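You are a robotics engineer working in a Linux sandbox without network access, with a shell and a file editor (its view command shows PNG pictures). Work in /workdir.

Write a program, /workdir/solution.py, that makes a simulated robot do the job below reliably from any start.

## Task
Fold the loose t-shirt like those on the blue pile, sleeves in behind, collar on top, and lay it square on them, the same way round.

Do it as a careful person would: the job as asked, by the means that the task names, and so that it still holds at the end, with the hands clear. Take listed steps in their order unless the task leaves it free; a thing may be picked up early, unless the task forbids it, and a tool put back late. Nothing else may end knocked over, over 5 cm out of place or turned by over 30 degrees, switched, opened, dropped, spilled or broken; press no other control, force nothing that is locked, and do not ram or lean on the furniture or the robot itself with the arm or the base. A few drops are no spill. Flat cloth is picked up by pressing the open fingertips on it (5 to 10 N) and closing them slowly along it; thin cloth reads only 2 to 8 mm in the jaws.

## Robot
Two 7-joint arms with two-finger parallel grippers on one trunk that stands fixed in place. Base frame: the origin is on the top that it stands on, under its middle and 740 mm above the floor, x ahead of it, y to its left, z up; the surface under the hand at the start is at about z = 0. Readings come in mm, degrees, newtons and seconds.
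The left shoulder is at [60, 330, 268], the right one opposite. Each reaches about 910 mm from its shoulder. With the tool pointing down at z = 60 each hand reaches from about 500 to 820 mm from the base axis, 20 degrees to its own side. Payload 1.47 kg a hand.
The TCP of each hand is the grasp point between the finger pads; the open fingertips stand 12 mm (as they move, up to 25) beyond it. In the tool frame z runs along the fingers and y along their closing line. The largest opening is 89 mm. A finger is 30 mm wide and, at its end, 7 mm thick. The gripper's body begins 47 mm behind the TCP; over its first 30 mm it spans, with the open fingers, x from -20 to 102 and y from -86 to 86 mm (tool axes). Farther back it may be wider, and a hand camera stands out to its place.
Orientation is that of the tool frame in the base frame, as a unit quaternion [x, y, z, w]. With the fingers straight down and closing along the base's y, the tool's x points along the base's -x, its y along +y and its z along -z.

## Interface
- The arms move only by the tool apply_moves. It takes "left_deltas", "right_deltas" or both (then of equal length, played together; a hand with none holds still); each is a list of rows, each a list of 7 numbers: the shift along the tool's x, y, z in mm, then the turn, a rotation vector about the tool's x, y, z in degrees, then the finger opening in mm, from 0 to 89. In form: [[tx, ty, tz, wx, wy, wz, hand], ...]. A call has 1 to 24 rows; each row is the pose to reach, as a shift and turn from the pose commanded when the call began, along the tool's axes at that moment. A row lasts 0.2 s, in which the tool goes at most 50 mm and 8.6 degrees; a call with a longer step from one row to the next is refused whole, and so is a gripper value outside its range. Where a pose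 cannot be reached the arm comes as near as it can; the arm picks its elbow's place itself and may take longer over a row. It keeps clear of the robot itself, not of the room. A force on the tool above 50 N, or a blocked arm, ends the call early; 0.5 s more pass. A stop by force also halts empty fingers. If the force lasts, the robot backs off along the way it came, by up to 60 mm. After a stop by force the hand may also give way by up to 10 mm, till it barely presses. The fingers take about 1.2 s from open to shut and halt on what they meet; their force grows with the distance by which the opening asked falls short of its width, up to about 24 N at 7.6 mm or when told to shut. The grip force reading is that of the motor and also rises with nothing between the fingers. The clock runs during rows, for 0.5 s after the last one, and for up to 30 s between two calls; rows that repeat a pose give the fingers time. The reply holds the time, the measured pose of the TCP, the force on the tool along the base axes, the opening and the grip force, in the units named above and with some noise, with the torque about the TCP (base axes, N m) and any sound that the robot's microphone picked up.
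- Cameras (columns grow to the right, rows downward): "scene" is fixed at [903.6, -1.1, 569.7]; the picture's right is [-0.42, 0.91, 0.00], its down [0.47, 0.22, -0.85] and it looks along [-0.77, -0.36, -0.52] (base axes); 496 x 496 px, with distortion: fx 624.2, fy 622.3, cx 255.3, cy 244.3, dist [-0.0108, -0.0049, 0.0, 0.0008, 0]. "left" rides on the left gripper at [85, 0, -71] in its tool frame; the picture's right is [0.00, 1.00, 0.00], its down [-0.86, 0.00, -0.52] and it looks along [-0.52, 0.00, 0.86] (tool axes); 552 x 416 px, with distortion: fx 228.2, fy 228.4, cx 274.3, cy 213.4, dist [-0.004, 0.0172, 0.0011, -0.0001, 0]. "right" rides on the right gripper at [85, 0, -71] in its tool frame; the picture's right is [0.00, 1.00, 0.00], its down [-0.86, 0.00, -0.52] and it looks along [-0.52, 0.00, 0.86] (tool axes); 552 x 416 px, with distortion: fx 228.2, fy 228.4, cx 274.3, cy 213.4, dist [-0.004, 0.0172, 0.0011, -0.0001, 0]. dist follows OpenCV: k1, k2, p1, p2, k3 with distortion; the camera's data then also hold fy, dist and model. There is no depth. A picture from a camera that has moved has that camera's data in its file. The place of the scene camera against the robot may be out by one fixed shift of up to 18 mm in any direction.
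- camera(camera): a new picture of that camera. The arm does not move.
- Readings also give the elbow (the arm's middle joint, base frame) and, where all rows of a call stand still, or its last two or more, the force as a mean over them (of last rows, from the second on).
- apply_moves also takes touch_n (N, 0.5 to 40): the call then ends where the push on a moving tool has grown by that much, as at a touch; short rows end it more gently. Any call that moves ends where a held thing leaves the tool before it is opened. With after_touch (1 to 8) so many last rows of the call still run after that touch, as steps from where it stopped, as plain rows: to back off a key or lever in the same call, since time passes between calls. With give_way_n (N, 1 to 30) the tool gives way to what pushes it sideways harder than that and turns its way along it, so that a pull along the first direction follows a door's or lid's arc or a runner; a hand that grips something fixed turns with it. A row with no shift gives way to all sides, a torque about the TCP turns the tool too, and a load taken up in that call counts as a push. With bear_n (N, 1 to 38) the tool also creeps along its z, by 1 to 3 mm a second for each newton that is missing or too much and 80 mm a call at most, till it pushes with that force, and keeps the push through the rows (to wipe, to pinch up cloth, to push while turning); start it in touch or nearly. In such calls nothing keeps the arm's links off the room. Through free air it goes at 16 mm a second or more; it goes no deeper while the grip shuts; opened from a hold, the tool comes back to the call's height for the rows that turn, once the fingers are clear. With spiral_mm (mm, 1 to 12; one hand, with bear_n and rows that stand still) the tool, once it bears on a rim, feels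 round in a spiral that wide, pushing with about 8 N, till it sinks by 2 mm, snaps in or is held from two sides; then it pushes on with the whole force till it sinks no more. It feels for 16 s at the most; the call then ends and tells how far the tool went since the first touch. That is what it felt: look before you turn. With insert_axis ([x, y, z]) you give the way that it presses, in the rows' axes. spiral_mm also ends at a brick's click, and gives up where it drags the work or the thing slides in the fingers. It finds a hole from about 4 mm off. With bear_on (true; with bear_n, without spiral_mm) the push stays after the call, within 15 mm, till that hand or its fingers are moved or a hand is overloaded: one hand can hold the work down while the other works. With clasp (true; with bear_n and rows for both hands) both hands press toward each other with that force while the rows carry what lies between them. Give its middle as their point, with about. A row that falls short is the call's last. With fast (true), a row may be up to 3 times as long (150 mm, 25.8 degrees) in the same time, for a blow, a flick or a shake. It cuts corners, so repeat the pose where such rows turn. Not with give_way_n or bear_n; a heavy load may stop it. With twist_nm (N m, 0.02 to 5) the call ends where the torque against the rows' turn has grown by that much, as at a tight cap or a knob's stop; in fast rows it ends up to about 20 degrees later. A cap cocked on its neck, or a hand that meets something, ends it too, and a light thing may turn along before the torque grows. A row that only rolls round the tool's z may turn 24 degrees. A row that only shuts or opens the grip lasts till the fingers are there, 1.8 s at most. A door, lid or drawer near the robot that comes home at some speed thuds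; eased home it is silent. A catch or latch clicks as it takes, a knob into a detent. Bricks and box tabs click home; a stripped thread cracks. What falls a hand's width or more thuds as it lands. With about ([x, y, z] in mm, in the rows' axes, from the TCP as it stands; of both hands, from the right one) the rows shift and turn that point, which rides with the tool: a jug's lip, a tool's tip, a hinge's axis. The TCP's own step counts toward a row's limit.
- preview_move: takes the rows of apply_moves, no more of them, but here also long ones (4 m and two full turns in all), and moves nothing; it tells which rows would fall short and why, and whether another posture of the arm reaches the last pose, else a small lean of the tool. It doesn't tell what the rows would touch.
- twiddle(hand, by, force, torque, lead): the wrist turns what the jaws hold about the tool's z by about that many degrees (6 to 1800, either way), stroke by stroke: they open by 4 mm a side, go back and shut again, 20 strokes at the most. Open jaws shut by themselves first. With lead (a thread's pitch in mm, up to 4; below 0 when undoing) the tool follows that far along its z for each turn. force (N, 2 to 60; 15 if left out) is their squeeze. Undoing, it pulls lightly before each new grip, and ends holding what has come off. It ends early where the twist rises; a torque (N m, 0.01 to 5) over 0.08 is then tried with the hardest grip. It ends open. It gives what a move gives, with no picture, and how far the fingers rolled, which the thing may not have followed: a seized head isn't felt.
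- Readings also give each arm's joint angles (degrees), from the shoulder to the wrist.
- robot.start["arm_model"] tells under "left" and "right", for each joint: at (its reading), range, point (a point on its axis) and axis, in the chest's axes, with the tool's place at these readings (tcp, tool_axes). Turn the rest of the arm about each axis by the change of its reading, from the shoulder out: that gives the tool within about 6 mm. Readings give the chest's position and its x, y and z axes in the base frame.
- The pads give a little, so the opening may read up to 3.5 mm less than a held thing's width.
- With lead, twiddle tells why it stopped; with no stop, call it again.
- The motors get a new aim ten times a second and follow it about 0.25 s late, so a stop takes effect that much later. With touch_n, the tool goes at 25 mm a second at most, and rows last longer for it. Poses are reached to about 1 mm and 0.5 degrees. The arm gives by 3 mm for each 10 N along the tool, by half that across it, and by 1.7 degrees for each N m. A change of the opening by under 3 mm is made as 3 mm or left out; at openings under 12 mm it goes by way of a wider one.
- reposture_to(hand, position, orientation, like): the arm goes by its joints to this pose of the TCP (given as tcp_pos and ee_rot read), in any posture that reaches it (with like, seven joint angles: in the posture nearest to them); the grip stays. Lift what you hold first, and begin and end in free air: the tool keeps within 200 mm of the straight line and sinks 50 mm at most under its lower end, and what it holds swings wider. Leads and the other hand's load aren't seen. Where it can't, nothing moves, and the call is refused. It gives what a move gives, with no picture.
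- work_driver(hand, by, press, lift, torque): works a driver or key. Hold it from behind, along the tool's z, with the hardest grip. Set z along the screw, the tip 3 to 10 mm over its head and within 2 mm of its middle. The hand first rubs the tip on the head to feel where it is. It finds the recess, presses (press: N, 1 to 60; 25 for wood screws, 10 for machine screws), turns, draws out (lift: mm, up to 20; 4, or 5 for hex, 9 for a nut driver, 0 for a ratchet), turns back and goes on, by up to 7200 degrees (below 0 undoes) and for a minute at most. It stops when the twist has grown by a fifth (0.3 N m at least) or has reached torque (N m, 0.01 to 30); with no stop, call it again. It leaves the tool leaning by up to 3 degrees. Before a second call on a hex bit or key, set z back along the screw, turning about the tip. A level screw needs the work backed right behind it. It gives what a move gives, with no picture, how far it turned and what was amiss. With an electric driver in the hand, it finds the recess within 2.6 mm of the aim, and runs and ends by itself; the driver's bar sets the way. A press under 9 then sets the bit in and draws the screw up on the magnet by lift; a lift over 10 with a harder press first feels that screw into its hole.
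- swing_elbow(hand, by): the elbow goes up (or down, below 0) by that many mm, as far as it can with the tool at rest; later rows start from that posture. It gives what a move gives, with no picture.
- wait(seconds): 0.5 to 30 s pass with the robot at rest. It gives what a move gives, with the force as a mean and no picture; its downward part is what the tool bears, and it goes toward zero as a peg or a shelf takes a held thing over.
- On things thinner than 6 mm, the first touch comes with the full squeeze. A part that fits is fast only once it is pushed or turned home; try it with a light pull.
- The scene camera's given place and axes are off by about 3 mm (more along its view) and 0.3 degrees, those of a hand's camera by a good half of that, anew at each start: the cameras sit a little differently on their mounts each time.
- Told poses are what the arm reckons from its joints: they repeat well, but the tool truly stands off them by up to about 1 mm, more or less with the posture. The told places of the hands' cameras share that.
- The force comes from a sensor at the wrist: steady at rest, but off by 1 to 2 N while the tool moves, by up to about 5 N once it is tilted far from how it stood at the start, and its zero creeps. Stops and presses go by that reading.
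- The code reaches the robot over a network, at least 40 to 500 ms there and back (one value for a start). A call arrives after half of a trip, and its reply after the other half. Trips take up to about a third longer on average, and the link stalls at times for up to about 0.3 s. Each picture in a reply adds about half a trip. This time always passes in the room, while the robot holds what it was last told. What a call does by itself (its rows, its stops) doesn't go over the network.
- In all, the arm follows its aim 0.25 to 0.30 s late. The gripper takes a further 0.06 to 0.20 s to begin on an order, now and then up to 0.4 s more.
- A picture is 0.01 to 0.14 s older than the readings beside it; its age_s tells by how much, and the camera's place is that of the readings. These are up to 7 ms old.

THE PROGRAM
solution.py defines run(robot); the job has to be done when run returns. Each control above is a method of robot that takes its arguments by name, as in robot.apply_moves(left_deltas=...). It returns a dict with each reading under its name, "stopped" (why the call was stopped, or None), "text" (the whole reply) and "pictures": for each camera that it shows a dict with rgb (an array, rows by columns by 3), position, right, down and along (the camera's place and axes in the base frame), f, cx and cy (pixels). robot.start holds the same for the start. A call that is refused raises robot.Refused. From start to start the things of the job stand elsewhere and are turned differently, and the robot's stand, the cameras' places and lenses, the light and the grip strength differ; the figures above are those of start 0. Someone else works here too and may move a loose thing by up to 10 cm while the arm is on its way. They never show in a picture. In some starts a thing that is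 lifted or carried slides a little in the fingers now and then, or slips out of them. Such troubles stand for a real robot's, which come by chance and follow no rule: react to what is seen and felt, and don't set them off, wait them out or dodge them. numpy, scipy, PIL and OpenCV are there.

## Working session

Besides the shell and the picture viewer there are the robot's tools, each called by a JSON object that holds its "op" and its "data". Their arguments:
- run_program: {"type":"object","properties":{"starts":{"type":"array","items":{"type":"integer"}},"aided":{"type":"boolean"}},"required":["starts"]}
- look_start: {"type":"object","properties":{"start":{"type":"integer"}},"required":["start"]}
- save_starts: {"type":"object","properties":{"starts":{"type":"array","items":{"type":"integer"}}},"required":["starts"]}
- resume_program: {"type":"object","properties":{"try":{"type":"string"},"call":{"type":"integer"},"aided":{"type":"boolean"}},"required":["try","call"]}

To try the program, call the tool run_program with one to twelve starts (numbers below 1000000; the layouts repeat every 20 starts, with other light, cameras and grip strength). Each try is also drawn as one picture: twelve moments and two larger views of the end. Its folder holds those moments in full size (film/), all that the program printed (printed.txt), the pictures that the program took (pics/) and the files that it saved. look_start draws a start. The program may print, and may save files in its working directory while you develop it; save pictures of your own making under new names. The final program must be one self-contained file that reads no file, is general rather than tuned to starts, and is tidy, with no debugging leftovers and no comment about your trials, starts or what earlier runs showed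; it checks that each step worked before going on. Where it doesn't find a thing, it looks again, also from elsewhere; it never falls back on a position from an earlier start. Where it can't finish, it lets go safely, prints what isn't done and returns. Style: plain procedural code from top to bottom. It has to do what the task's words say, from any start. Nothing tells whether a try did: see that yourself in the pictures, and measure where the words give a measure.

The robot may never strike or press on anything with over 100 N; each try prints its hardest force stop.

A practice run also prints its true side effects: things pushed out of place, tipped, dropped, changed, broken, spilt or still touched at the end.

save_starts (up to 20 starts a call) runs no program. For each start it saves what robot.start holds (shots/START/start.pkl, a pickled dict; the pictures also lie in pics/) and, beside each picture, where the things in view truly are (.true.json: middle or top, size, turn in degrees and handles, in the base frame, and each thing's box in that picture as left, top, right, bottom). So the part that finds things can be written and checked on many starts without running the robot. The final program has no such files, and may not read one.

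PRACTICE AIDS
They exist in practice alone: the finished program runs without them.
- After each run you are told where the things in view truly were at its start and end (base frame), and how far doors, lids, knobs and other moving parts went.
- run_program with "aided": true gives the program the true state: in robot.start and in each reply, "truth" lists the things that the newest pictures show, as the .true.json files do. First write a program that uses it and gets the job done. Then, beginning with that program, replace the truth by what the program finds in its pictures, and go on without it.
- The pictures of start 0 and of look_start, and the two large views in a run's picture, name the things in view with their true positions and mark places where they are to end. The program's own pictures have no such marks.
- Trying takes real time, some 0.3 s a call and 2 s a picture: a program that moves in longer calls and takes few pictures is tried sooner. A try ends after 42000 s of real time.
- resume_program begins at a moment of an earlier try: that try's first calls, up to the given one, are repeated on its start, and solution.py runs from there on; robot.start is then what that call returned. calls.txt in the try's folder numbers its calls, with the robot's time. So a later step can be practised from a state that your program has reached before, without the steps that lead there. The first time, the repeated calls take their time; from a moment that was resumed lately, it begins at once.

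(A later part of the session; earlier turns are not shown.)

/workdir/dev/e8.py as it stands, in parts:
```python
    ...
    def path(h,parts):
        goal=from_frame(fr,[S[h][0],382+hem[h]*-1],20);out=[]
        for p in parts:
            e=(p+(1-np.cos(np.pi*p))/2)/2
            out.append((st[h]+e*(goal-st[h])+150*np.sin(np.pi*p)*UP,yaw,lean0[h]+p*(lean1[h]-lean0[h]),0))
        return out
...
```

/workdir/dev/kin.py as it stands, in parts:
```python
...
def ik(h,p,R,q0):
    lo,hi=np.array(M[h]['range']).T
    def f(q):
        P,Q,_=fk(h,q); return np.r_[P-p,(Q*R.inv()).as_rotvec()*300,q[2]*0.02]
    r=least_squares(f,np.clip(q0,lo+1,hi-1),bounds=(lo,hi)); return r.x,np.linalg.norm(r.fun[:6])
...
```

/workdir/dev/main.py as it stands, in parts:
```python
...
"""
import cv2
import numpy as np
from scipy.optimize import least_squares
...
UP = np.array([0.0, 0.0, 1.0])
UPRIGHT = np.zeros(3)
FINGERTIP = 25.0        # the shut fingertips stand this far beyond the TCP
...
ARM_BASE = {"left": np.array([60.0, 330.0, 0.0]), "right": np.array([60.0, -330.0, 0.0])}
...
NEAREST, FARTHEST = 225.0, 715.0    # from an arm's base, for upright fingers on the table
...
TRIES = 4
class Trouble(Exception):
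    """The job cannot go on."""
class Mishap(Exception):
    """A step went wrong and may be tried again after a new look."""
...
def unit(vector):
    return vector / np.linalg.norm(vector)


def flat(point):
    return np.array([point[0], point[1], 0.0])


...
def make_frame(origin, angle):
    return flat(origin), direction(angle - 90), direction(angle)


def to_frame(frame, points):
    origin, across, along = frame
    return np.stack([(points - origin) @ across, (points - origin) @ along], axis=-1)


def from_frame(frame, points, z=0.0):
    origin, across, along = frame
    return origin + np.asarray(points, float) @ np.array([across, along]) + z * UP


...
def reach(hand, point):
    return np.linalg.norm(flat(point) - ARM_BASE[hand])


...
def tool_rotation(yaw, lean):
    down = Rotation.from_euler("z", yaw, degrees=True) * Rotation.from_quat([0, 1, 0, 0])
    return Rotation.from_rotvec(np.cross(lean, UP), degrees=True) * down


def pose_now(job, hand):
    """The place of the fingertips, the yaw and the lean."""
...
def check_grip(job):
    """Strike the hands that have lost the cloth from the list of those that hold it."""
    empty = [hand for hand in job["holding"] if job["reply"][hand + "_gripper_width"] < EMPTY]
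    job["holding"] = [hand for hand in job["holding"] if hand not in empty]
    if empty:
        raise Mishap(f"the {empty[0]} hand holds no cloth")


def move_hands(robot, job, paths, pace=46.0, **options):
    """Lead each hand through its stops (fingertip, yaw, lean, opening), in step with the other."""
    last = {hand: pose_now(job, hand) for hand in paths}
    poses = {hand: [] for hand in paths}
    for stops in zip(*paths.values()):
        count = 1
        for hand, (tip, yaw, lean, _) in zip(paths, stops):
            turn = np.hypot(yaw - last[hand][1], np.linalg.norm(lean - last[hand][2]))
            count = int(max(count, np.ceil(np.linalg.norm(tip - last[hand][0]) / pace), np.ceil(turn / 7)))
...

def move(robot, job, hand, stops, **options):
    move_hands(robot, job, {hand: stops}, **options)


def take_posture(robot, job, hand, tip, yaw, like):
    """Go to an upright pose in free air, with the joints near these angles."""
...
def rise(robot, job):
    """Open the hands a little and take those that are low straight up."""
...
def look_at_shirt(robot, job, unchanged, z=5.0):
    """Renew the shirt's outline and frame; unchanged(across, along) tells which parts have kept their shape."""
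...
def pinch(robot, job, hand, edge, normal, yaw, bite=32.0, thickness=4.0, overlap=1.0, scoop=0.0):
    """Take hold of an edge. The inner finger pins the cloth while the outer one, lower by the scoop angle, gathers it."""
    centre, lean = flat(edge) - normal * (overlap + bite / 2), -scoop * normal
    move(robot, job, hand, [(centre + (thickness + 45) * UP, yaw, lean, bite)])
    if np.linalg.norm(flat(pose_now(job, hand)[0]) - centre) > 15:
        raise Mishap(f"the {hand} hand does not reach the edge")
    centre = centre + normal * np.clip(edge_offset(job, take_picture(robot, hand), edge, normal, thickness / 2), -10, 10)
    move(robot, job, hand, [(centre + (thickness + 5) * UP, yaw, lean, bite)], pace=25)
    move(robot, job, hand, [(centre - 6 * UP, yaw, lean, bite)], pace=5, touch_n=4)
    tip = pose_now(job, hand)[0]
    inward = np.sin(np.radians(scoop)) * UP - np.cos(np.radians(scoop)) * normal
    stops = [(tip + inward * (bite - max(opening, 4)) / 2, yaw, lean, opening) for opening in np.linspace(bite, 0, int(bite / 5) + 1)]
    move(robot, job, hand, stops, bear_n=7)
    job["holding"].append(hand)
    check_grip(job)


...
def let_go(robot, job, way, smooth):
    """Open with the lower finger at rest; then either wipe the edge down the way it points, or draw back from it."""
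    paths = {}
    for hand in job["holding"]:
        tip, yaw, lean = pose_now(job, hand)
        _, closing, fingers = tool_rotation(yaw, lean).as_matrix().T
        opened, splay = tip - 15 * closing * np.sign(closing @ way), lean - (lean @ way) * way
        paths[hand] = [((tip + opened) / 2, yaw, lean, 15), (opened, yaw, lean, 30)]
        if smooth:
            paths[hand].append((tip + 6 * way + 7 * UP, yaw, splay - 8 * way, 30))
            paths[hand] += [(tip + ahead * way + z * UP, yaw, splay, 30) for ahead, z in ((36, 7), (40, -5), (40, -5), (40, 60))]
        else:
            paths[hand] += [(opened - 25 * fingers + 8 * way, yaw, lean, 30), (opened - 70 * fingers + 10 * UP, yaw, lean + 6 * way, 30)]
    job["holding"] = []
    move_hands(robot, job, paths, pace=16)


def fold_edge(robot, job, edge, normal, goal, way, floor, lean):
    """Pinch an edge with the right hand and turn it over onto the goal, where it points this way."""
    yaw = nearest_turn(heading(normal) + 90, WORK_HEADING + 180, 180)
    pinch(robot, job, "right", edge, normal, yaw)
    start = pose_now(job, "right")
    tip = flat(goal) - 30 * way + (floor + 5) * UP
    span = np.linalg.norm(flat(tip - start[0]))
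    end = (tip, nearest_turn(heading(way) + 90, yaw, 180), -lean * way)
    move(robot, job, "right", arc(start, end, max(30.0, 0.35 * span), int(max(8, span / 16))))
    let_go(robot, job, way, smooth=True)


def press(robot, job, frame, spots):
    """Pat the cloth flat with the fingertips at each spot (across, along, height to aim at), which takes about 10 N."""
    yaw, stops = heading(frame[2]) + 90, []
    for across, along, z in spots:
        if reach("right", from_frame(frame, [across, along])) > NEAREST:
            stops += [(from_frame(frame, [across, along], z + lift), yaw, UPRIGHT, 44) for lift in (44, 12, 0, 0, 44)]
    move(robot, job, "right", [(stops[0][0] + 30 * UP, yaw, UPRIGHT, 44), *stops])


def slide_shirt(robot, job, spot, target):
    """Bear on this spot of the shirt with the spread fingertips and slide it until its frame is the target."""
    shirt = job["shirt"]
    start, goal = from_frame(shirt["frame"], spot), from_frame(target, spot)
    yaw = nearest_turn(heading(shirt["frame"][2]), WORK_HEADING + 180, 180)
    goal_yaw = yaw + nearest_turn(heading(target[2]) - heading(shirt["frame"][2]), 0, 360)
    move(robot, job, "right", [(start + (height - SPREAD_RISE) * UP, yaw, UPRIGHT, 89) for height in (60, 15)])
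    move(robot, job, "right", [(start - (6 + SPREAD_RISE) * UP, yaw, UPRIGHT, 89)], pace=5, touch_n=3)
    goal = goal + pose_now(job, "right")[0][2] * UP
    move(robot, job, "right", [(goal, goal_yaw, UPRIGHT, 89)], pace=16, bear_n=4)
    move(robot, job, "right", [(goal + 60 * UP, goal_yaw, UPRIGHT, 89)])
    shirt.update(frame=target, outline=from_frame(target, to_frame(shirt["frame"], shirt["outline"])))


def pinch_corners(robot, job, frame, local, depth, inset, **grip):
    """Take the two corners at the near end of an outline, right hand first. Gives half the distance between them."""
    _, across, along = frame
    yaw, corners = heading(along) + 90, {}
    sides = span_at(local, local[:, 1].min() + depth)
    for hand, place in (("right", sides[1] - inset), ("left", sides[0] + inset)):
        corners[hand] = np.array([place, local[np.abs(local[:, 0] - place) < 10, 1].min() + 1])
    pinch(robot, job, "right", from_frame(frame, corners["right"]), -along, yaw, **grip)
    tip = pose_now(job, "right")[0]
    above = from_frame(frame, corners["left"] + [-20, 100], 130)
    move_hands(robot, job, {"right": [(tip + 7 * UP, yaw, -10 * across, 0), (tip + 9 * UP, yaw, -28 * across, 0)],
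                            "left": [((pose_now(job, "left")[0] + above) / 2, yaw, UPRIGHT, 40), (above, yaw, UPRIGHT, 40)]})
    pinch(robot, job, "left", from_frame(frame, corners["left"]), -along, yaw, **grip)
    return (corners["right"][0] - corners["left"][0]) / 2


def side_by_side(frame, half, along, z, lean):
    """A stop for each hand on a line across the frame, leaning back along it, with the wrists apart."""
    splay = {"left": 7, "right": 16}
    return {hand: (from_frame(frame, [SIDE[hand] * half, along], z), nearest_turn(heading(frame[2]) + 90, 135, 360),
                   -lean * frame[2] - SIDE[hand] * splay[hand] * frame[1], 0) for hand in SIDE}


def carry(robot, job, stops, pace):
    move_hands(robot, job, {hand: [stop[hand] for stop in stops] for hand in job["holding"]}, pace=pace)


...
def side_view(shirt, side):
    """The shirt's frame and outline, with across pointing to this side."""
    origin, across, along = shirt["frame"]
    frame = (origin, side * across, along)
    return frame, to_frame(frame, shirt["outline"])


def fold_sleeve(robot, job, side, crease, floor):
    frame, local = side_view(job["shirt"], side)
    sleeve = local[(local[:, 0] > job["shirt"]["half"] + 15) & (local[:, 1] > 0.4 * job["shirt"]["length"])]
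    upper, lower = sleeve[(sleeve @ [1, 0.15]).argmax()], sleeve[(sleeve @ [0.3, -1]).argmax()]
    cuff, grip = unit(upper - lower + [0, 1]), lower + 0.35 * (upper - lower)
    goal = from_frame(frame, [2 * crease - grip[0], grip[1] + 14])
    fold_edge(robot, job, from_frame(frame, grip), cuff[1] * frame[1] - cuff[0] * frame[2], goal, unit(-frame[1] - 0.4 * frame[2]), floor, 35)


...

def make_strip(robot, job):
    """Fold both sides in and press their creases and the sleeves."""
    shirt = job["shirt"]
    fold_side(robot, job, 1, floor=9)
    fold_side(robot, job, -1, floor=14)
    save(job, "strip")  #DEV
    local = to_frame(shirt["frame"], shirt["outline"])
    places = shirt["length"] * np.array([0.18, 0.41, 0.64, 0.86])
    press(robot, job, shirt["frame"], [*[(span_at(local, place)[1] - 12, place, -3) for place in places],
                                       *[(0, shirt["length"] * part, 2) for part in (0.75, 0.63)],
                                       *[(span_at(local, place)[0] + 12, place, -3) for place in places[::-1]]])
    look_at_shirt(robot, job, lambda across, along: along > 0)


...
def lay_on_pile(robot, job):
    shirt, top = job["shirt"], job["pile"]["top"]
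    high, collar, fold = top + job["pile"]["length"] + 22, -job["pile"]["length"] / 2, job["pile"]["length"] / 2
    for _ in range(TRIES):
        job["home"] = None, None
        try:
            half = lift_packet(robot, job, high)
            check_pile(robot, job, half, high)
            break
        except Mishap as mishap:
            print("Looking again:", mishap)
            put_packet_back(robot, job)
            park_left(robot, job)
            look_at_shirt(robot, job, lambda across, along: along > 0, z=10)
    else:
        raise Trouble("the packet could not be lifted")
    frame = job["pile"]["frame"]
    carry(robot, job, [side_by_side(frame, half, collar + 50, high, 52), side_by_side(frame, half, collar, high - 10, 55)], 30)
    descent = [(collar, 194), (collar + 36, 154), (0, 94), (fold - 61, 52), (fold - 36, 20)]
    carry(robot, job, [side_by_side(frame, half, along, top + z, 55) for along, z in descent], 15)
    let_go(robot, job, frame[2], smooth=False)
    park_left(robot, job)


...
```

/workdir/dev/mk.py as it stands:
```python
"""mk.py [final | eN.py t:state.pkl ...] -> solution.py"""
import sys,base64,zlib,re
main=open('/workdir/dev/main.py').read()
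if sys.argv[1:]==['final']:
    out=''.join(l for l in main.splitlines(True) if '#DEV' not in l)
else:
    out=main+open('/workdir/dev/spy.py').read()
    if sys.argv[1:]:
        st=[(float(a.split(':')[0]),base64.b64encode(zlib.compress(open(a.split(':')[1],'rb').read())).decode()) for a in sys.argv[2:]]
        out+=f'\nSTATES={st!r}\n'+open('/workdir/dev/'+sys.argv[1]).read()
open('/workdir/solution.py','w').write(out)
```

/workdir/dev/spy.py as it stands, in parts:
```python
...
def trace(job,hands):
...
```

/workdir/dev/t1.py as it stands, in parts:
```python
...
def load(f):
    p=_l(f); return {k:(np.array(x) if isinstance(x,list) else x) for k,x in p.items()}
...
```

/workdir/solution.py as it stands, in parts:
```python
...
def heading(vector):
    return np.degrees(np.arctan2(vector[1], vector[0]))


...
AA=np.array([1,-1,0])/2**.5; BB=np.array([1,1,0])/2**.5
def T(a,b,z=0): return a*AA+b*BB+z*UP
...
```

```bash
cd /workdir; python3 - <<'E'
s=open('dev/main.py').read()
def rep(a,b):
    global s
    assert s.count(a)==1,(s.count(a),a)
    s=s.replace(a,b)
rep('''    """A stop for each hand on a line across the frame, leaning back along it, with the wrists apart."""
    splay = {"left": 7, "right": 16}
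''','''    """A stop for each hand on a line across the frame, leaning back along it, the wrists apart and off the left base."""
    wrist = from_frame(frame, [-half, along + 220 * np.sin(np.radians(lean))])
    dodge = np.clip((270 - reach("left", wrist)) / 3.5, 0, 18) * min(lean / 40, 1)
    splay = {"left": 7 - dodge, "right": 16 + dodge}
''')
rep('''            paths[hand] += [(opened - 25 * fingers + 8 * way, yaw, lean, 30), (opened - 70 * fingers + 10 * UP, yaw, lean + 6 * way, 30)]
''','''            clear = opened - 44 * fingers + 6 * way
            paths[hand] += [(opened - 22 * fingers + 6 * way, yaw, lean, 30), (clear, yaw, lean, 30), (clear + 75 * UP, yaw, splay + 0.5 * (lean - splay), 30)]
''')
open('dev/main.py','w').write(s)
E
python3 dev/mk.py; cat > dev/k3.py <<'E'
import sys;sys.path.insert(0,'/workdir')
from kin import fk,ik,M
from solution import *
def q_for(h,stop,q0):
    R=tool_rotation(stop[1],stop[2]);return ik(h,stop[0]-R.apply([0,0,25]),R,q0)
for a,b,hd in [(172,66,53),(194,88,67),(190,156,52),(197,102,23),(219,35,40),(140,100,67),(120,66,53),(190,200,60),(290,150,40),(100,100,45)]:
    fr=make_frame(T(a,b),hd);out=[]
    for y,z,lean,back,up,l2 in [(230,275,5,0,0,5),(-60,275,52,0,0,52),(-110,265,55,0,0,55),(0,128,55,0,0,55),(74,54,55,0,0,55),(74,54,55,50,10,55),(74,54,55,50,85,27)]:
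        st=side_by_side(fr,68,y,z,lean)
        o=[]
        for h,q0 in (('left',[32,-4,6,160,86,55,-74]),('right',[48,46,-4,86,6,106,76])):
            tip,yaw,ln,_=st[h];f=tool_rotation(yaw,ln).apply([0,0,1])
            q,e=q_for(h,(tip-back*f+up*UP,yaw,ln+(lean-l2)*fr[2]),q0);o.append(f"{q[3]:.0f}/{q[5]:.0f}"+(f"!{e:.0f}" if e>2 else ''))
        out.append(' '.join(o))
    print(a,b,hd,'splay',round(side_by_side(fr,68,74,54,55)['left'][2]@fr[1]),' | '.join(out))
E
cd dev; python3 k3.py
```

```text
172 66 53 splay 5 147/77 93/84 | 157/40 117/120 | 153/31 127/119 | 167/46 114/102 | 165/55 95/101 | 167/63 81/111 | 165/54 109/89
194 88 67 splay -5 149/81 80/91 | 157/23 107/122 | 150/17 118/120 | 166/37 102/108 | 166/54 78/112 | 168/61 58/124 | 162/56 92/99
190 156 52 splay 7 141/74 64/93 | 155/62 96/124 | 155/52 108/122 | 162/61 89/112 | 157/62 61/116 | 155/70 23/136!5 | 160/61 84/97
197 102 23 splay 7 122/71 102/79 | 138/84 124/116 | 143/78 134/116 | 140/75 121/98 | 131/73 104/95 | 126/80 92/104 | 137/66 117/84
219 35 40 splay 7 134/69 105/82 | 143/55 127/120 | 142/48 136/120 | 150/56 126/99 | 147/59 109/95 | 147/65 97/104 | 150/52 120/87
140 100 67 splay -11 153/90 75/91 | 163/36 103/124 | 160/12 114/121 | 170/54 95/113 | 171/59 70/116 | 171/68 44/131 | 164/69 87/101
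120 66 53 splay -10 150/86 93/83 | 162/46 118/119 | 161/25 127/118 | 169/58 114/103 | 165/62 94/103 | 163/71 81/112 | 160/70 109/91
190 200 60 splay 7 143/76 23/109!8 | 157/61 79/130 | 158/50 93/126 | 165/61 68/121 | 160/62 23/133!16 | 158/70 23/133!52 | 162/62 60/107
290 150 40 splay 7 118/68 67/93 | 131/72 98/124 | 133/67 110/122 | 134/68 92/111 | 128/69 66/114 | 125/75 33/133 | 133/60 86/96
100 100 45 splay -3 148/84 90/82 | 158/74 118/117 | 163/56 126/116 | 167/70 112/102 | 164/65 91/102 | 161/74 77/111 | 162/74 107/88
```

```bash
cd /workdir; cat > dev/t3.py <<'E'
import sys,glob,json;sys.path.insert(0,'/workdir')
from solution import *
for s in range(20):
    th=json.load(open(glob.glob(f'shots/{s}/pics/*scene*.true.json')[0]))['things']
    t=[x for x in th if x['name']=='blue t-shirt'][0];c=np.array(t['own_corners']);o=c[:2].mean(0);fr=make_frame(o,heading(np.array(t['neck'])-o))
    p=[x for x in th if 'folded' in x['name']]
    print(s,f"o=({o@AA:.0f},{o@BB:.0f}) hd={heading(fr[2]):.0f}",[round(reach('right',from_frame(fr,g))) for g in ([222,277],[-222,277],[165,30],[-165,30],[-165,70],[-165,100],[-88,80])],[(round(np.array(x['centre'])@AA),round(np.array(x['centre'])@BB),x['yaw']-90) for x in p[:1]],[x['name'] for x in th if 'shirt' not in x['name']])
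E
python3 dev/t3.py
```

```text
0 o=(638,-169) hd=53 [634, 284, 526, 196, 201, 209, 278] [(184, 51, 46.0)] []
1 o=(592,-198) hd=34 [627, 341, 484, 168, 191, 211, 260] [(197, 102, 23.0)] []
2 o=(641,-141) hd=50 [658, 326, 535, 208, 220, 233, 296] [(194, 88, 67.0)] []
3 o=(634,-200) hd=54 [614, 252, 519, 191, 188, 192, 265] [] []
4 o=(637,-150) hd=53 [643, 303, 529, 199, 207, 218, 284] [(200, 88, 55.0)] []
5 o=(588,-198) hd=42 [607, 301, 479, 153, 168, 184, 242] [(187, 107, 51.0)] []
6 o=(587,-196) hd=30 [630, 360, 478, 172, 198, 221, 263] [(202, 109, 62.0)] []
7 o=(647,-162) hd=47 [662, 328, 539, 212, 224, 237, 300] [(173, 66, 53.0)] []
8 o=(617,-227) hd=46 [609, 261, 505, 176, 177, 184, 255] [(203, 83, 60.0)] []
9 o=(600,-169) hd=39 [636, 347, 492, 177, 199, 219, 269] [(209, 86, 33.0)] []
10 o=(681,-188) hd=56 [655, 272, 566, 238, 234, 236, 311] [(206, 113, 50.0)] []
11 o=(600,-190) hd=48 [604, 278, 489, 159, 167, 178, 244] [(187, 127, 53.0)] []
12 o=(615,-209) hd=38 [635, 321, 506, 181, 196, 212, 271] [(190, 156, 52.0)] []
13 o=(588,-224) hd=37 [607, 300, 480, 154, 168, 184, 242] [(190, 58, 44.0)] []
14 o=(610,-175) hd=38 [645, 351, 503, 186, 208, 228, 278] [(199, 117, 32.0)] []
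15 o=(650,-150) hd=53 [653, 305, 541, 212, 218, 228, 295] [(199, 78, 44.0)] []
16 o=(696,-175) hd=63 [648, 246, 576, 254, 244, 240, 319] [(192, 121, 57.0)] []
17 o=(595,-190) hd=42 [615, 309, 486, 161, 177, 193, 250] [(191, 137, 36.0)] []
18 o=(624,-172) hd=47 [638, 312, 515, 187, 199, 213, 275] [(202, 85, 66.0)] []
19 o=(592,-222) hd=36 [614, 309, 484, 159, 175, 192, 249] [(219, 35, 40.0)] []
```

```bash
cd /workdir; sed -n '/^ 3[0-9] /,/SAVED strip/p' runs/015_start19/printed.txt | cut -c1-170 | grep -v '^##' | head -24; python3 dev/w.py 015_19:z041 z054 z067 cols=3 s=0.8
```

```text
 30 fold_edge     t=58.3 r (644,80,16.6) Fz=0.3 w=3.9 gf=8.5 q=[-3, 33, -22, 108, 41, 71, -63] eb=-71  
 31 let_go        t=60.5 r (667,66,93.1) Fz=0.1 w=29.9 gf=0.0 q=[-5, 28, -24, 103, 36, 80, -58] eb=-93  
 32 look_down     t=63.4 r (608,101,393.8) Fz=-0.2 w=88.9 gf=0.1 q=[8, -12, -14, 101, 6, 84, -52] eb=-210  
 35 pinch         t=66.6 r (498,-110,49.1) Fz=-0.2 w=32.0 gf=0.0 q=[-13, -33, -16, 174, -13, 38, -21] eb=-264  
  edge offset 3.5 bare 0
 37 pinch         t=67.9 r (496,-108,9.2) Fz=0.6 w=32.0 gf=0.1 q=[-13, -21, -16, 176, -14, 25, -20] eb=-233  
 38 pinch         t=69.1 r (497,-108,5.1) Fz=2.3 w=32.0 gf=0.0 q=[-13, -19, -16, 176, -14, 23, -20] eb=-228 stopped in row 3 (right hand): the force on the tool changed b
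 39 pinch         t=75.9 r (508,-117,3.4) Fz=7.3 w=3.9 gf=5.3 q=[-13, -17, -19, 174, -14, 22, -24] eb=-226  
 40 fold_edge     t=78.9 r (545,-150,11.2) Fz=0.6 w=3.1 gf=2.9 q=[-4, 4, -36, 148, 10, 50, -84] eb=-172  
 41 let_go        t=81.1 r (557,-152,92.2) Fz=0.2 w=30.4 gf=0.0 q=[-5, -8, -36, 143, 1, 65, -75] eb=-214  
 42 look_down     t=83.5 r (606,104,394.2) Fz=-0.4 w=88.4 gf=0.1 q=[8, -12, -15, 100, 7, 84, -52] eb=-208  
 45 pinch         t=87.5 r (520,-178,49.3) Fz=0.3 w=32.5 gf=0.1 q=[-24, -31, -23, 172, -19, 39, -32] eb=-251  
  edge offset 9.5 bare 0
 47 pinch         t=88.6 r (512,-171,9.2) Fz=0.1 w=32.5 gf=0.0 q=[-22, -21, -24, 175, -20, 26, -30] eb=-234  
 48 pinch         t=89.9 r (513,-171,4.8) Fz=2.3 w=32.5 gf=0.2 q=[-22, -19, -24, 175, -20, 24, -30] eb=-231 stopped in row 3 (right hand): the force on the tool changed b
 49 pinch         t=96.8 r (524,-180,4.2) Fz=6.9 w=3.1 gf=12.3 q=[-22, -17, -27, 174, -19, 23, -34] eb=-228  
 50 fold_edge     t=99.8 r (547,-189,11.8) Fz=0.5 w=3.1 gf=11.4 q=[-8, 5, -38, 148, 7, 51, -89] eb=-176  
 51 let_go        t=102.1 r (560,-191,92.3) Fz=0.2 w=29.9 gf=0.0 q=[-9, -8, -38, 142, -2, 66, -82] eb=-216  
 52 look_down     t=104.7 r (611,98,395.6) Fz=0.4 w=88.9 gf=0.0 q=[6, -12, -14, 100, 7, 84, -53] eb=-208  
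SAVED strip call 54 t 104.7
```

View /workdir/dev/v.png

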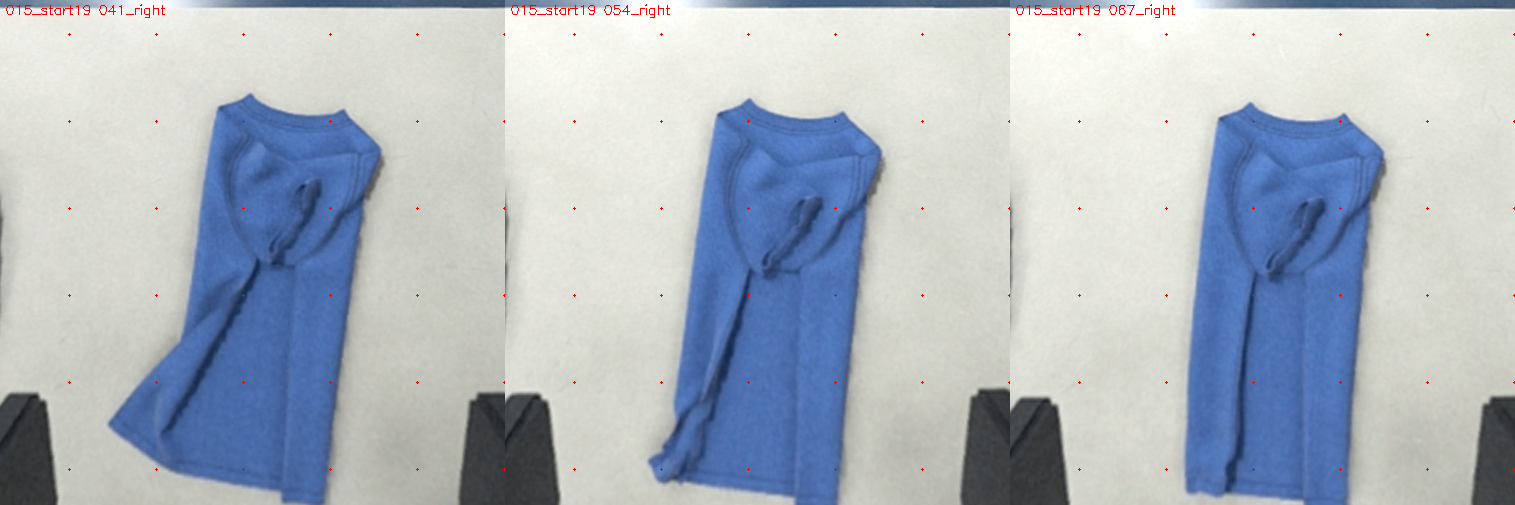

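```bash
cd /workdir; python3 - <<'E'
s=open('dev/main.py').read()
def rep(a,b):
    global s
    assert s.count(a)==1,(s.count(a),a)
    s=s.replace(a,b)
i=s.index('def move_hands(');j=s.index('def move(robot')
s=s[:i]+'''def plan_rows(job, paths, pace):
    """Cut the hands' paths into short rows: for each, the number of the stop ahead and each hand's pose and opening."""
    last, rows = {hand: pose_now(job, hand) for hand in paths}, []
    for number, stops in enumerate(zip(*paths.values())):
        ahead = dict(zip(paths, stops))
        length = max(np.linalg.norm(ahead[hand][0] - last[hand][0]) for hand in paths)
        turn = max(np.hypot(ahead[hand][1] - last[hand][1], np.linalg.norm(ahead[hand][2] - last[hand][2])) for hand in paths)
        count = int(np.ceil(max(1, length / pace, turn / 7)))
        for part in np.arange(1, count + 1) / count:
            poses = {}
            for hand in paths:
                tip, yaw, lean = (old + part * (new - old) for old, new in zip(last[hand][:3], ahead[hand]))
                rotation = tool_rotation(yaw, lean)
                poses[hand] = (tip - rotation.apply([0, 0, FINGERTIP]), rotation, ahead[hand][3])
            rows.append((number, poses))
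        last = ahead
    return rows


def move_hands(robot, job, paths, pace=44.0, **options):
    """Lead each hand through its stops (fingertip, yaw, lean, opening), in step with the other."""
    rows = plan_rows(job, paths, pace)
    for first in range(0, len(rows), 24):
        deltas = {}
        for hand in paths:
            origin = np.array(job["reply"][hand + "_tcp_pos"])
            back = Rotation.from_quat(job["reply"][hand + "_ee_rot"]).inv()
            deltas[hand + "_deltas"] = [np.r_[back.apply(place - origin), (back * rotation).as_rotvec(degrees=True), opening].tolist()
                                        for place, rotation, opening in (poses[hand] for _, poses in rows[first:first + 24])]
        job["reply"] = robot.apply_moves(**deltas, **options)
        trace(job, paths)  #DEV
        check_grip(job)
        stopped = job["reply"]["stopped"]
        lifted_off = re.search(r"row (\\d+).*left the tool", stopped or "")
        if lifted_off and not job["holding"]:    # fingers that lift off pressed cloth end the call, too
            ahead = rows[min(first + int(lifted_off[1]), len(rows)) - 1][0]
            return move_hands(robot, job, {hand: stops[ahead:] for hand, stops in paths.items()}, pace, **options)
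        if stopped and "touch_n" in options:
            return
        if stopped:
            raise Mishap("a move was " + stopped)


'''+s[j:]
rep('import cv2\n','import re\n\nimport cv2\n')
rep('''    if np.linalg.norm(flat(pose_now(job, hand)[0]) - centre) > 15:
        raise Mishap(f"the {hand} hand does not reach the edge")
''','')
rep('''    move(robot, job, hand, [(centre + (thickness + 5) * UP, yaw, lean, bite)], pace=25)
''','''    move(robot, job, hand, [(centre + (thickness + 5) * UP, yaw, lean, bite)], pace=25)
    if np.linalg.norm(pose_now(job, hand)[0] - centre - (thickness + 5) * UP) > 12:
        raise Mishap(f"the {hand} hand does not reach the edge")
''')
rep('for lift in (44, 12, 0, 0, 44)]','for lift in (48, 46, 10, 0, 0, 36, 50)]')
rep('''    move(robot, job, "right", [(goal, goal_yaw, UPRIGHT, 89)], pace=16, bear_n=4)
''','''    beyond = goal + 0.07 * flat(goal - start)    # the ends lag behind, and coming back straightens the cloth
    move(robot, job, "right", [(place, goal_yaw, UPRIGHT, 89) for place in (beyond, beyond, goal)], pace=16, bear_n=4)
''')
rep('''    pinch(robot, job, "right", from_frame(frame, corners["right"]), -along, yaw, **grip)
''','''    take_posture(robot, job, "right", from_frame(frame, corners["right"], 170), yaw, [20, -15, -38, 140, -10, 45, 35])
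    pinch(robot, job, "right", from_frame(frame, corners["right"]), -along, yaw, **grip)
''')
i=s.index('def fold_sleeve(');j=s.index('def make_strip(')
s=s[:i]+'''def plan_fold(shirt, side, crease):
    """What to turn over next on this side, as (edge, its normal, goal, the way it points there, lean), or None."""
    origin, across, along = shirt["frame"]
    frame, outward = (origin, side * across, along), side * across
    local = to_frame(frame, shirt["outline"])
    outermost = local[local[:, 0].argmax()]
    if outermost[0] < crease + 18:
        return None
    if outermost[1] < 0.45 * shirt["length"]:
        seam = local[(local[:, 1] > outermost[1] + 5) & (local[:, 1] < 0.45 * shirt["length"]) & (local[:, 0] > crease + 5)]
        run = unit(seam[np.linalg.norm(seam - outermost, axis=1).argmax()] - outermost) if len(seam) else np.array([0.0, 1.0])
        grip, goal, way, lean = outermost + 30 * run, [2 * crease - 8 - shirt["half"], 30], -outward, 22
    elif outermost[0] > shirt["half"] + 40:
        sleeve = local[(local[:, 0] > shirt["half"] + 15) & (local[:, 1] > 0.4 * shirt["length"])]
        upper, lower = sleeve[(sleeve @ [1, 0.15]).argmax()], sleeve[(sleeve @ [0.3, -1]).argmax()]
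        run, grip = unit(upper - lower + [0, 1]), lower + 0.35 * (upper - lower)
        goal, way, lean = [2 * crease - grip[0], grip[1] + 14], unit(-outward - 0.4 * along), 35
    else:
        run, grip, goal, way, lean = [0, 1], outermost, [2 * crease - outermost[0], outermost[1]], -outward, 22
    return from_frame(frame, grip), run[1] * outward - run[0] * along, from_frame(frame, goal), way, lean


def fold_side(robot, job, side):
    """Fold the sleeve over, then whatever still lies outside the crease; slide the shirt where that is out of reach."""
    shirt, crease = job["shirt"], job["pile"]["width"] / 2 + 8
    for _ in range(2 * TRIES):
        plan = plan_fold(shirt, side, crease)
        if plan is None:
            return
        origin, _, along = shirt["frame"]
        distance = reach("right", plan[0])
        try:
            if NEAREST < distance < FARTHEST:
                on_sleeve = side < 0 and to_frame(shirt["frame"], plan[2])[1] > 0.45 * shirt["length"]
                fold_edge(robot, job, *plan, height=19 if on_sleeve else 14)
            else:
                shift = (np.clip(distance, NEAREST + 20, FARTHEST - 20) - distance) * unit(plan[0] - ARM_BASE["right"])
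                slide_shirt(robot, job, [0, 0.45 * shirt["length"]], make_frame(origin + shift, heading(along)))
        except Mishap as mishap:
            print("Looking again:", mishap)
            rise(robot, job)
        look_at_shirt(robot, job, lambda across, along: side * across < 60)
    raise Trouble("a side would not stay folded in")


'''+s[j:]
s=s.replace('fold_side(robot, job, 1, floor=9)','fold_side(robot, job, 1)').replace('fold_side(robot, job, -1, floor=14)','fold_side(robot, job, -1)')
rep('def fold_edge(robot, job, edge, normal, goal, way, floor, lean):','def fold_edge(robot, job, edge, normal, goal, way, lean, height):')
rep('(floor + 5) * UP','height * UP')
rep('''    frame = job["pile"]["frame"]
    carry(robot, job, [side_by_side(frame, half, collar + 50, high, 52), side_by_side(frame, half, collar, high - 10, 55)], 30)
''','''    frame = job["pile"]["frame"]
    lean = 55 - np.clip((reach("right", from_frame(frame, [half, fold + 180])) - 630) / 3, 0, 20)
    carry(robot, job, [side_by_side(frame, half, collar + 50, high, lean - 3), side_by_side(frame, half, collar, high - 10, lean)], 30)
''')
rep('top + z, 55) for along','top + z, lean) for along')
open('dev/main.py','w').write(s)
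E
python3 dev/mk.py; grep -n "side_view" dev/main.py; python3 -c "import solution"
```

```text
556:def side_view(shirt, side):
```

```bash
cd /workdir; python3 - <<'E'
s=open('dev/main.py').read()
i=s.index('def side_view(');j=s.index('def plan_fold(')
open('dev/main.py','w').write(s[:i]+s[j:])
E
python3 dev/mk.py; python3 -c "import solution"; cat > dev/sum.sh <<'E'
for r in /workdir/runs/$1*; do echo "== $(basename $r)"; grep -E "${2:-^## (packet|TRUE)|poor|Looking|REFUSED|short by|left the tool|Stopped|Done|Error}" $r/printed.txt | sed -E 's/edge=[^ ]* //; s/Fz=.*eb=/eb=/; s/out of reach, approached as far as the arm can//' | cut -c1-210; done
E
```

```text
(no output)
```

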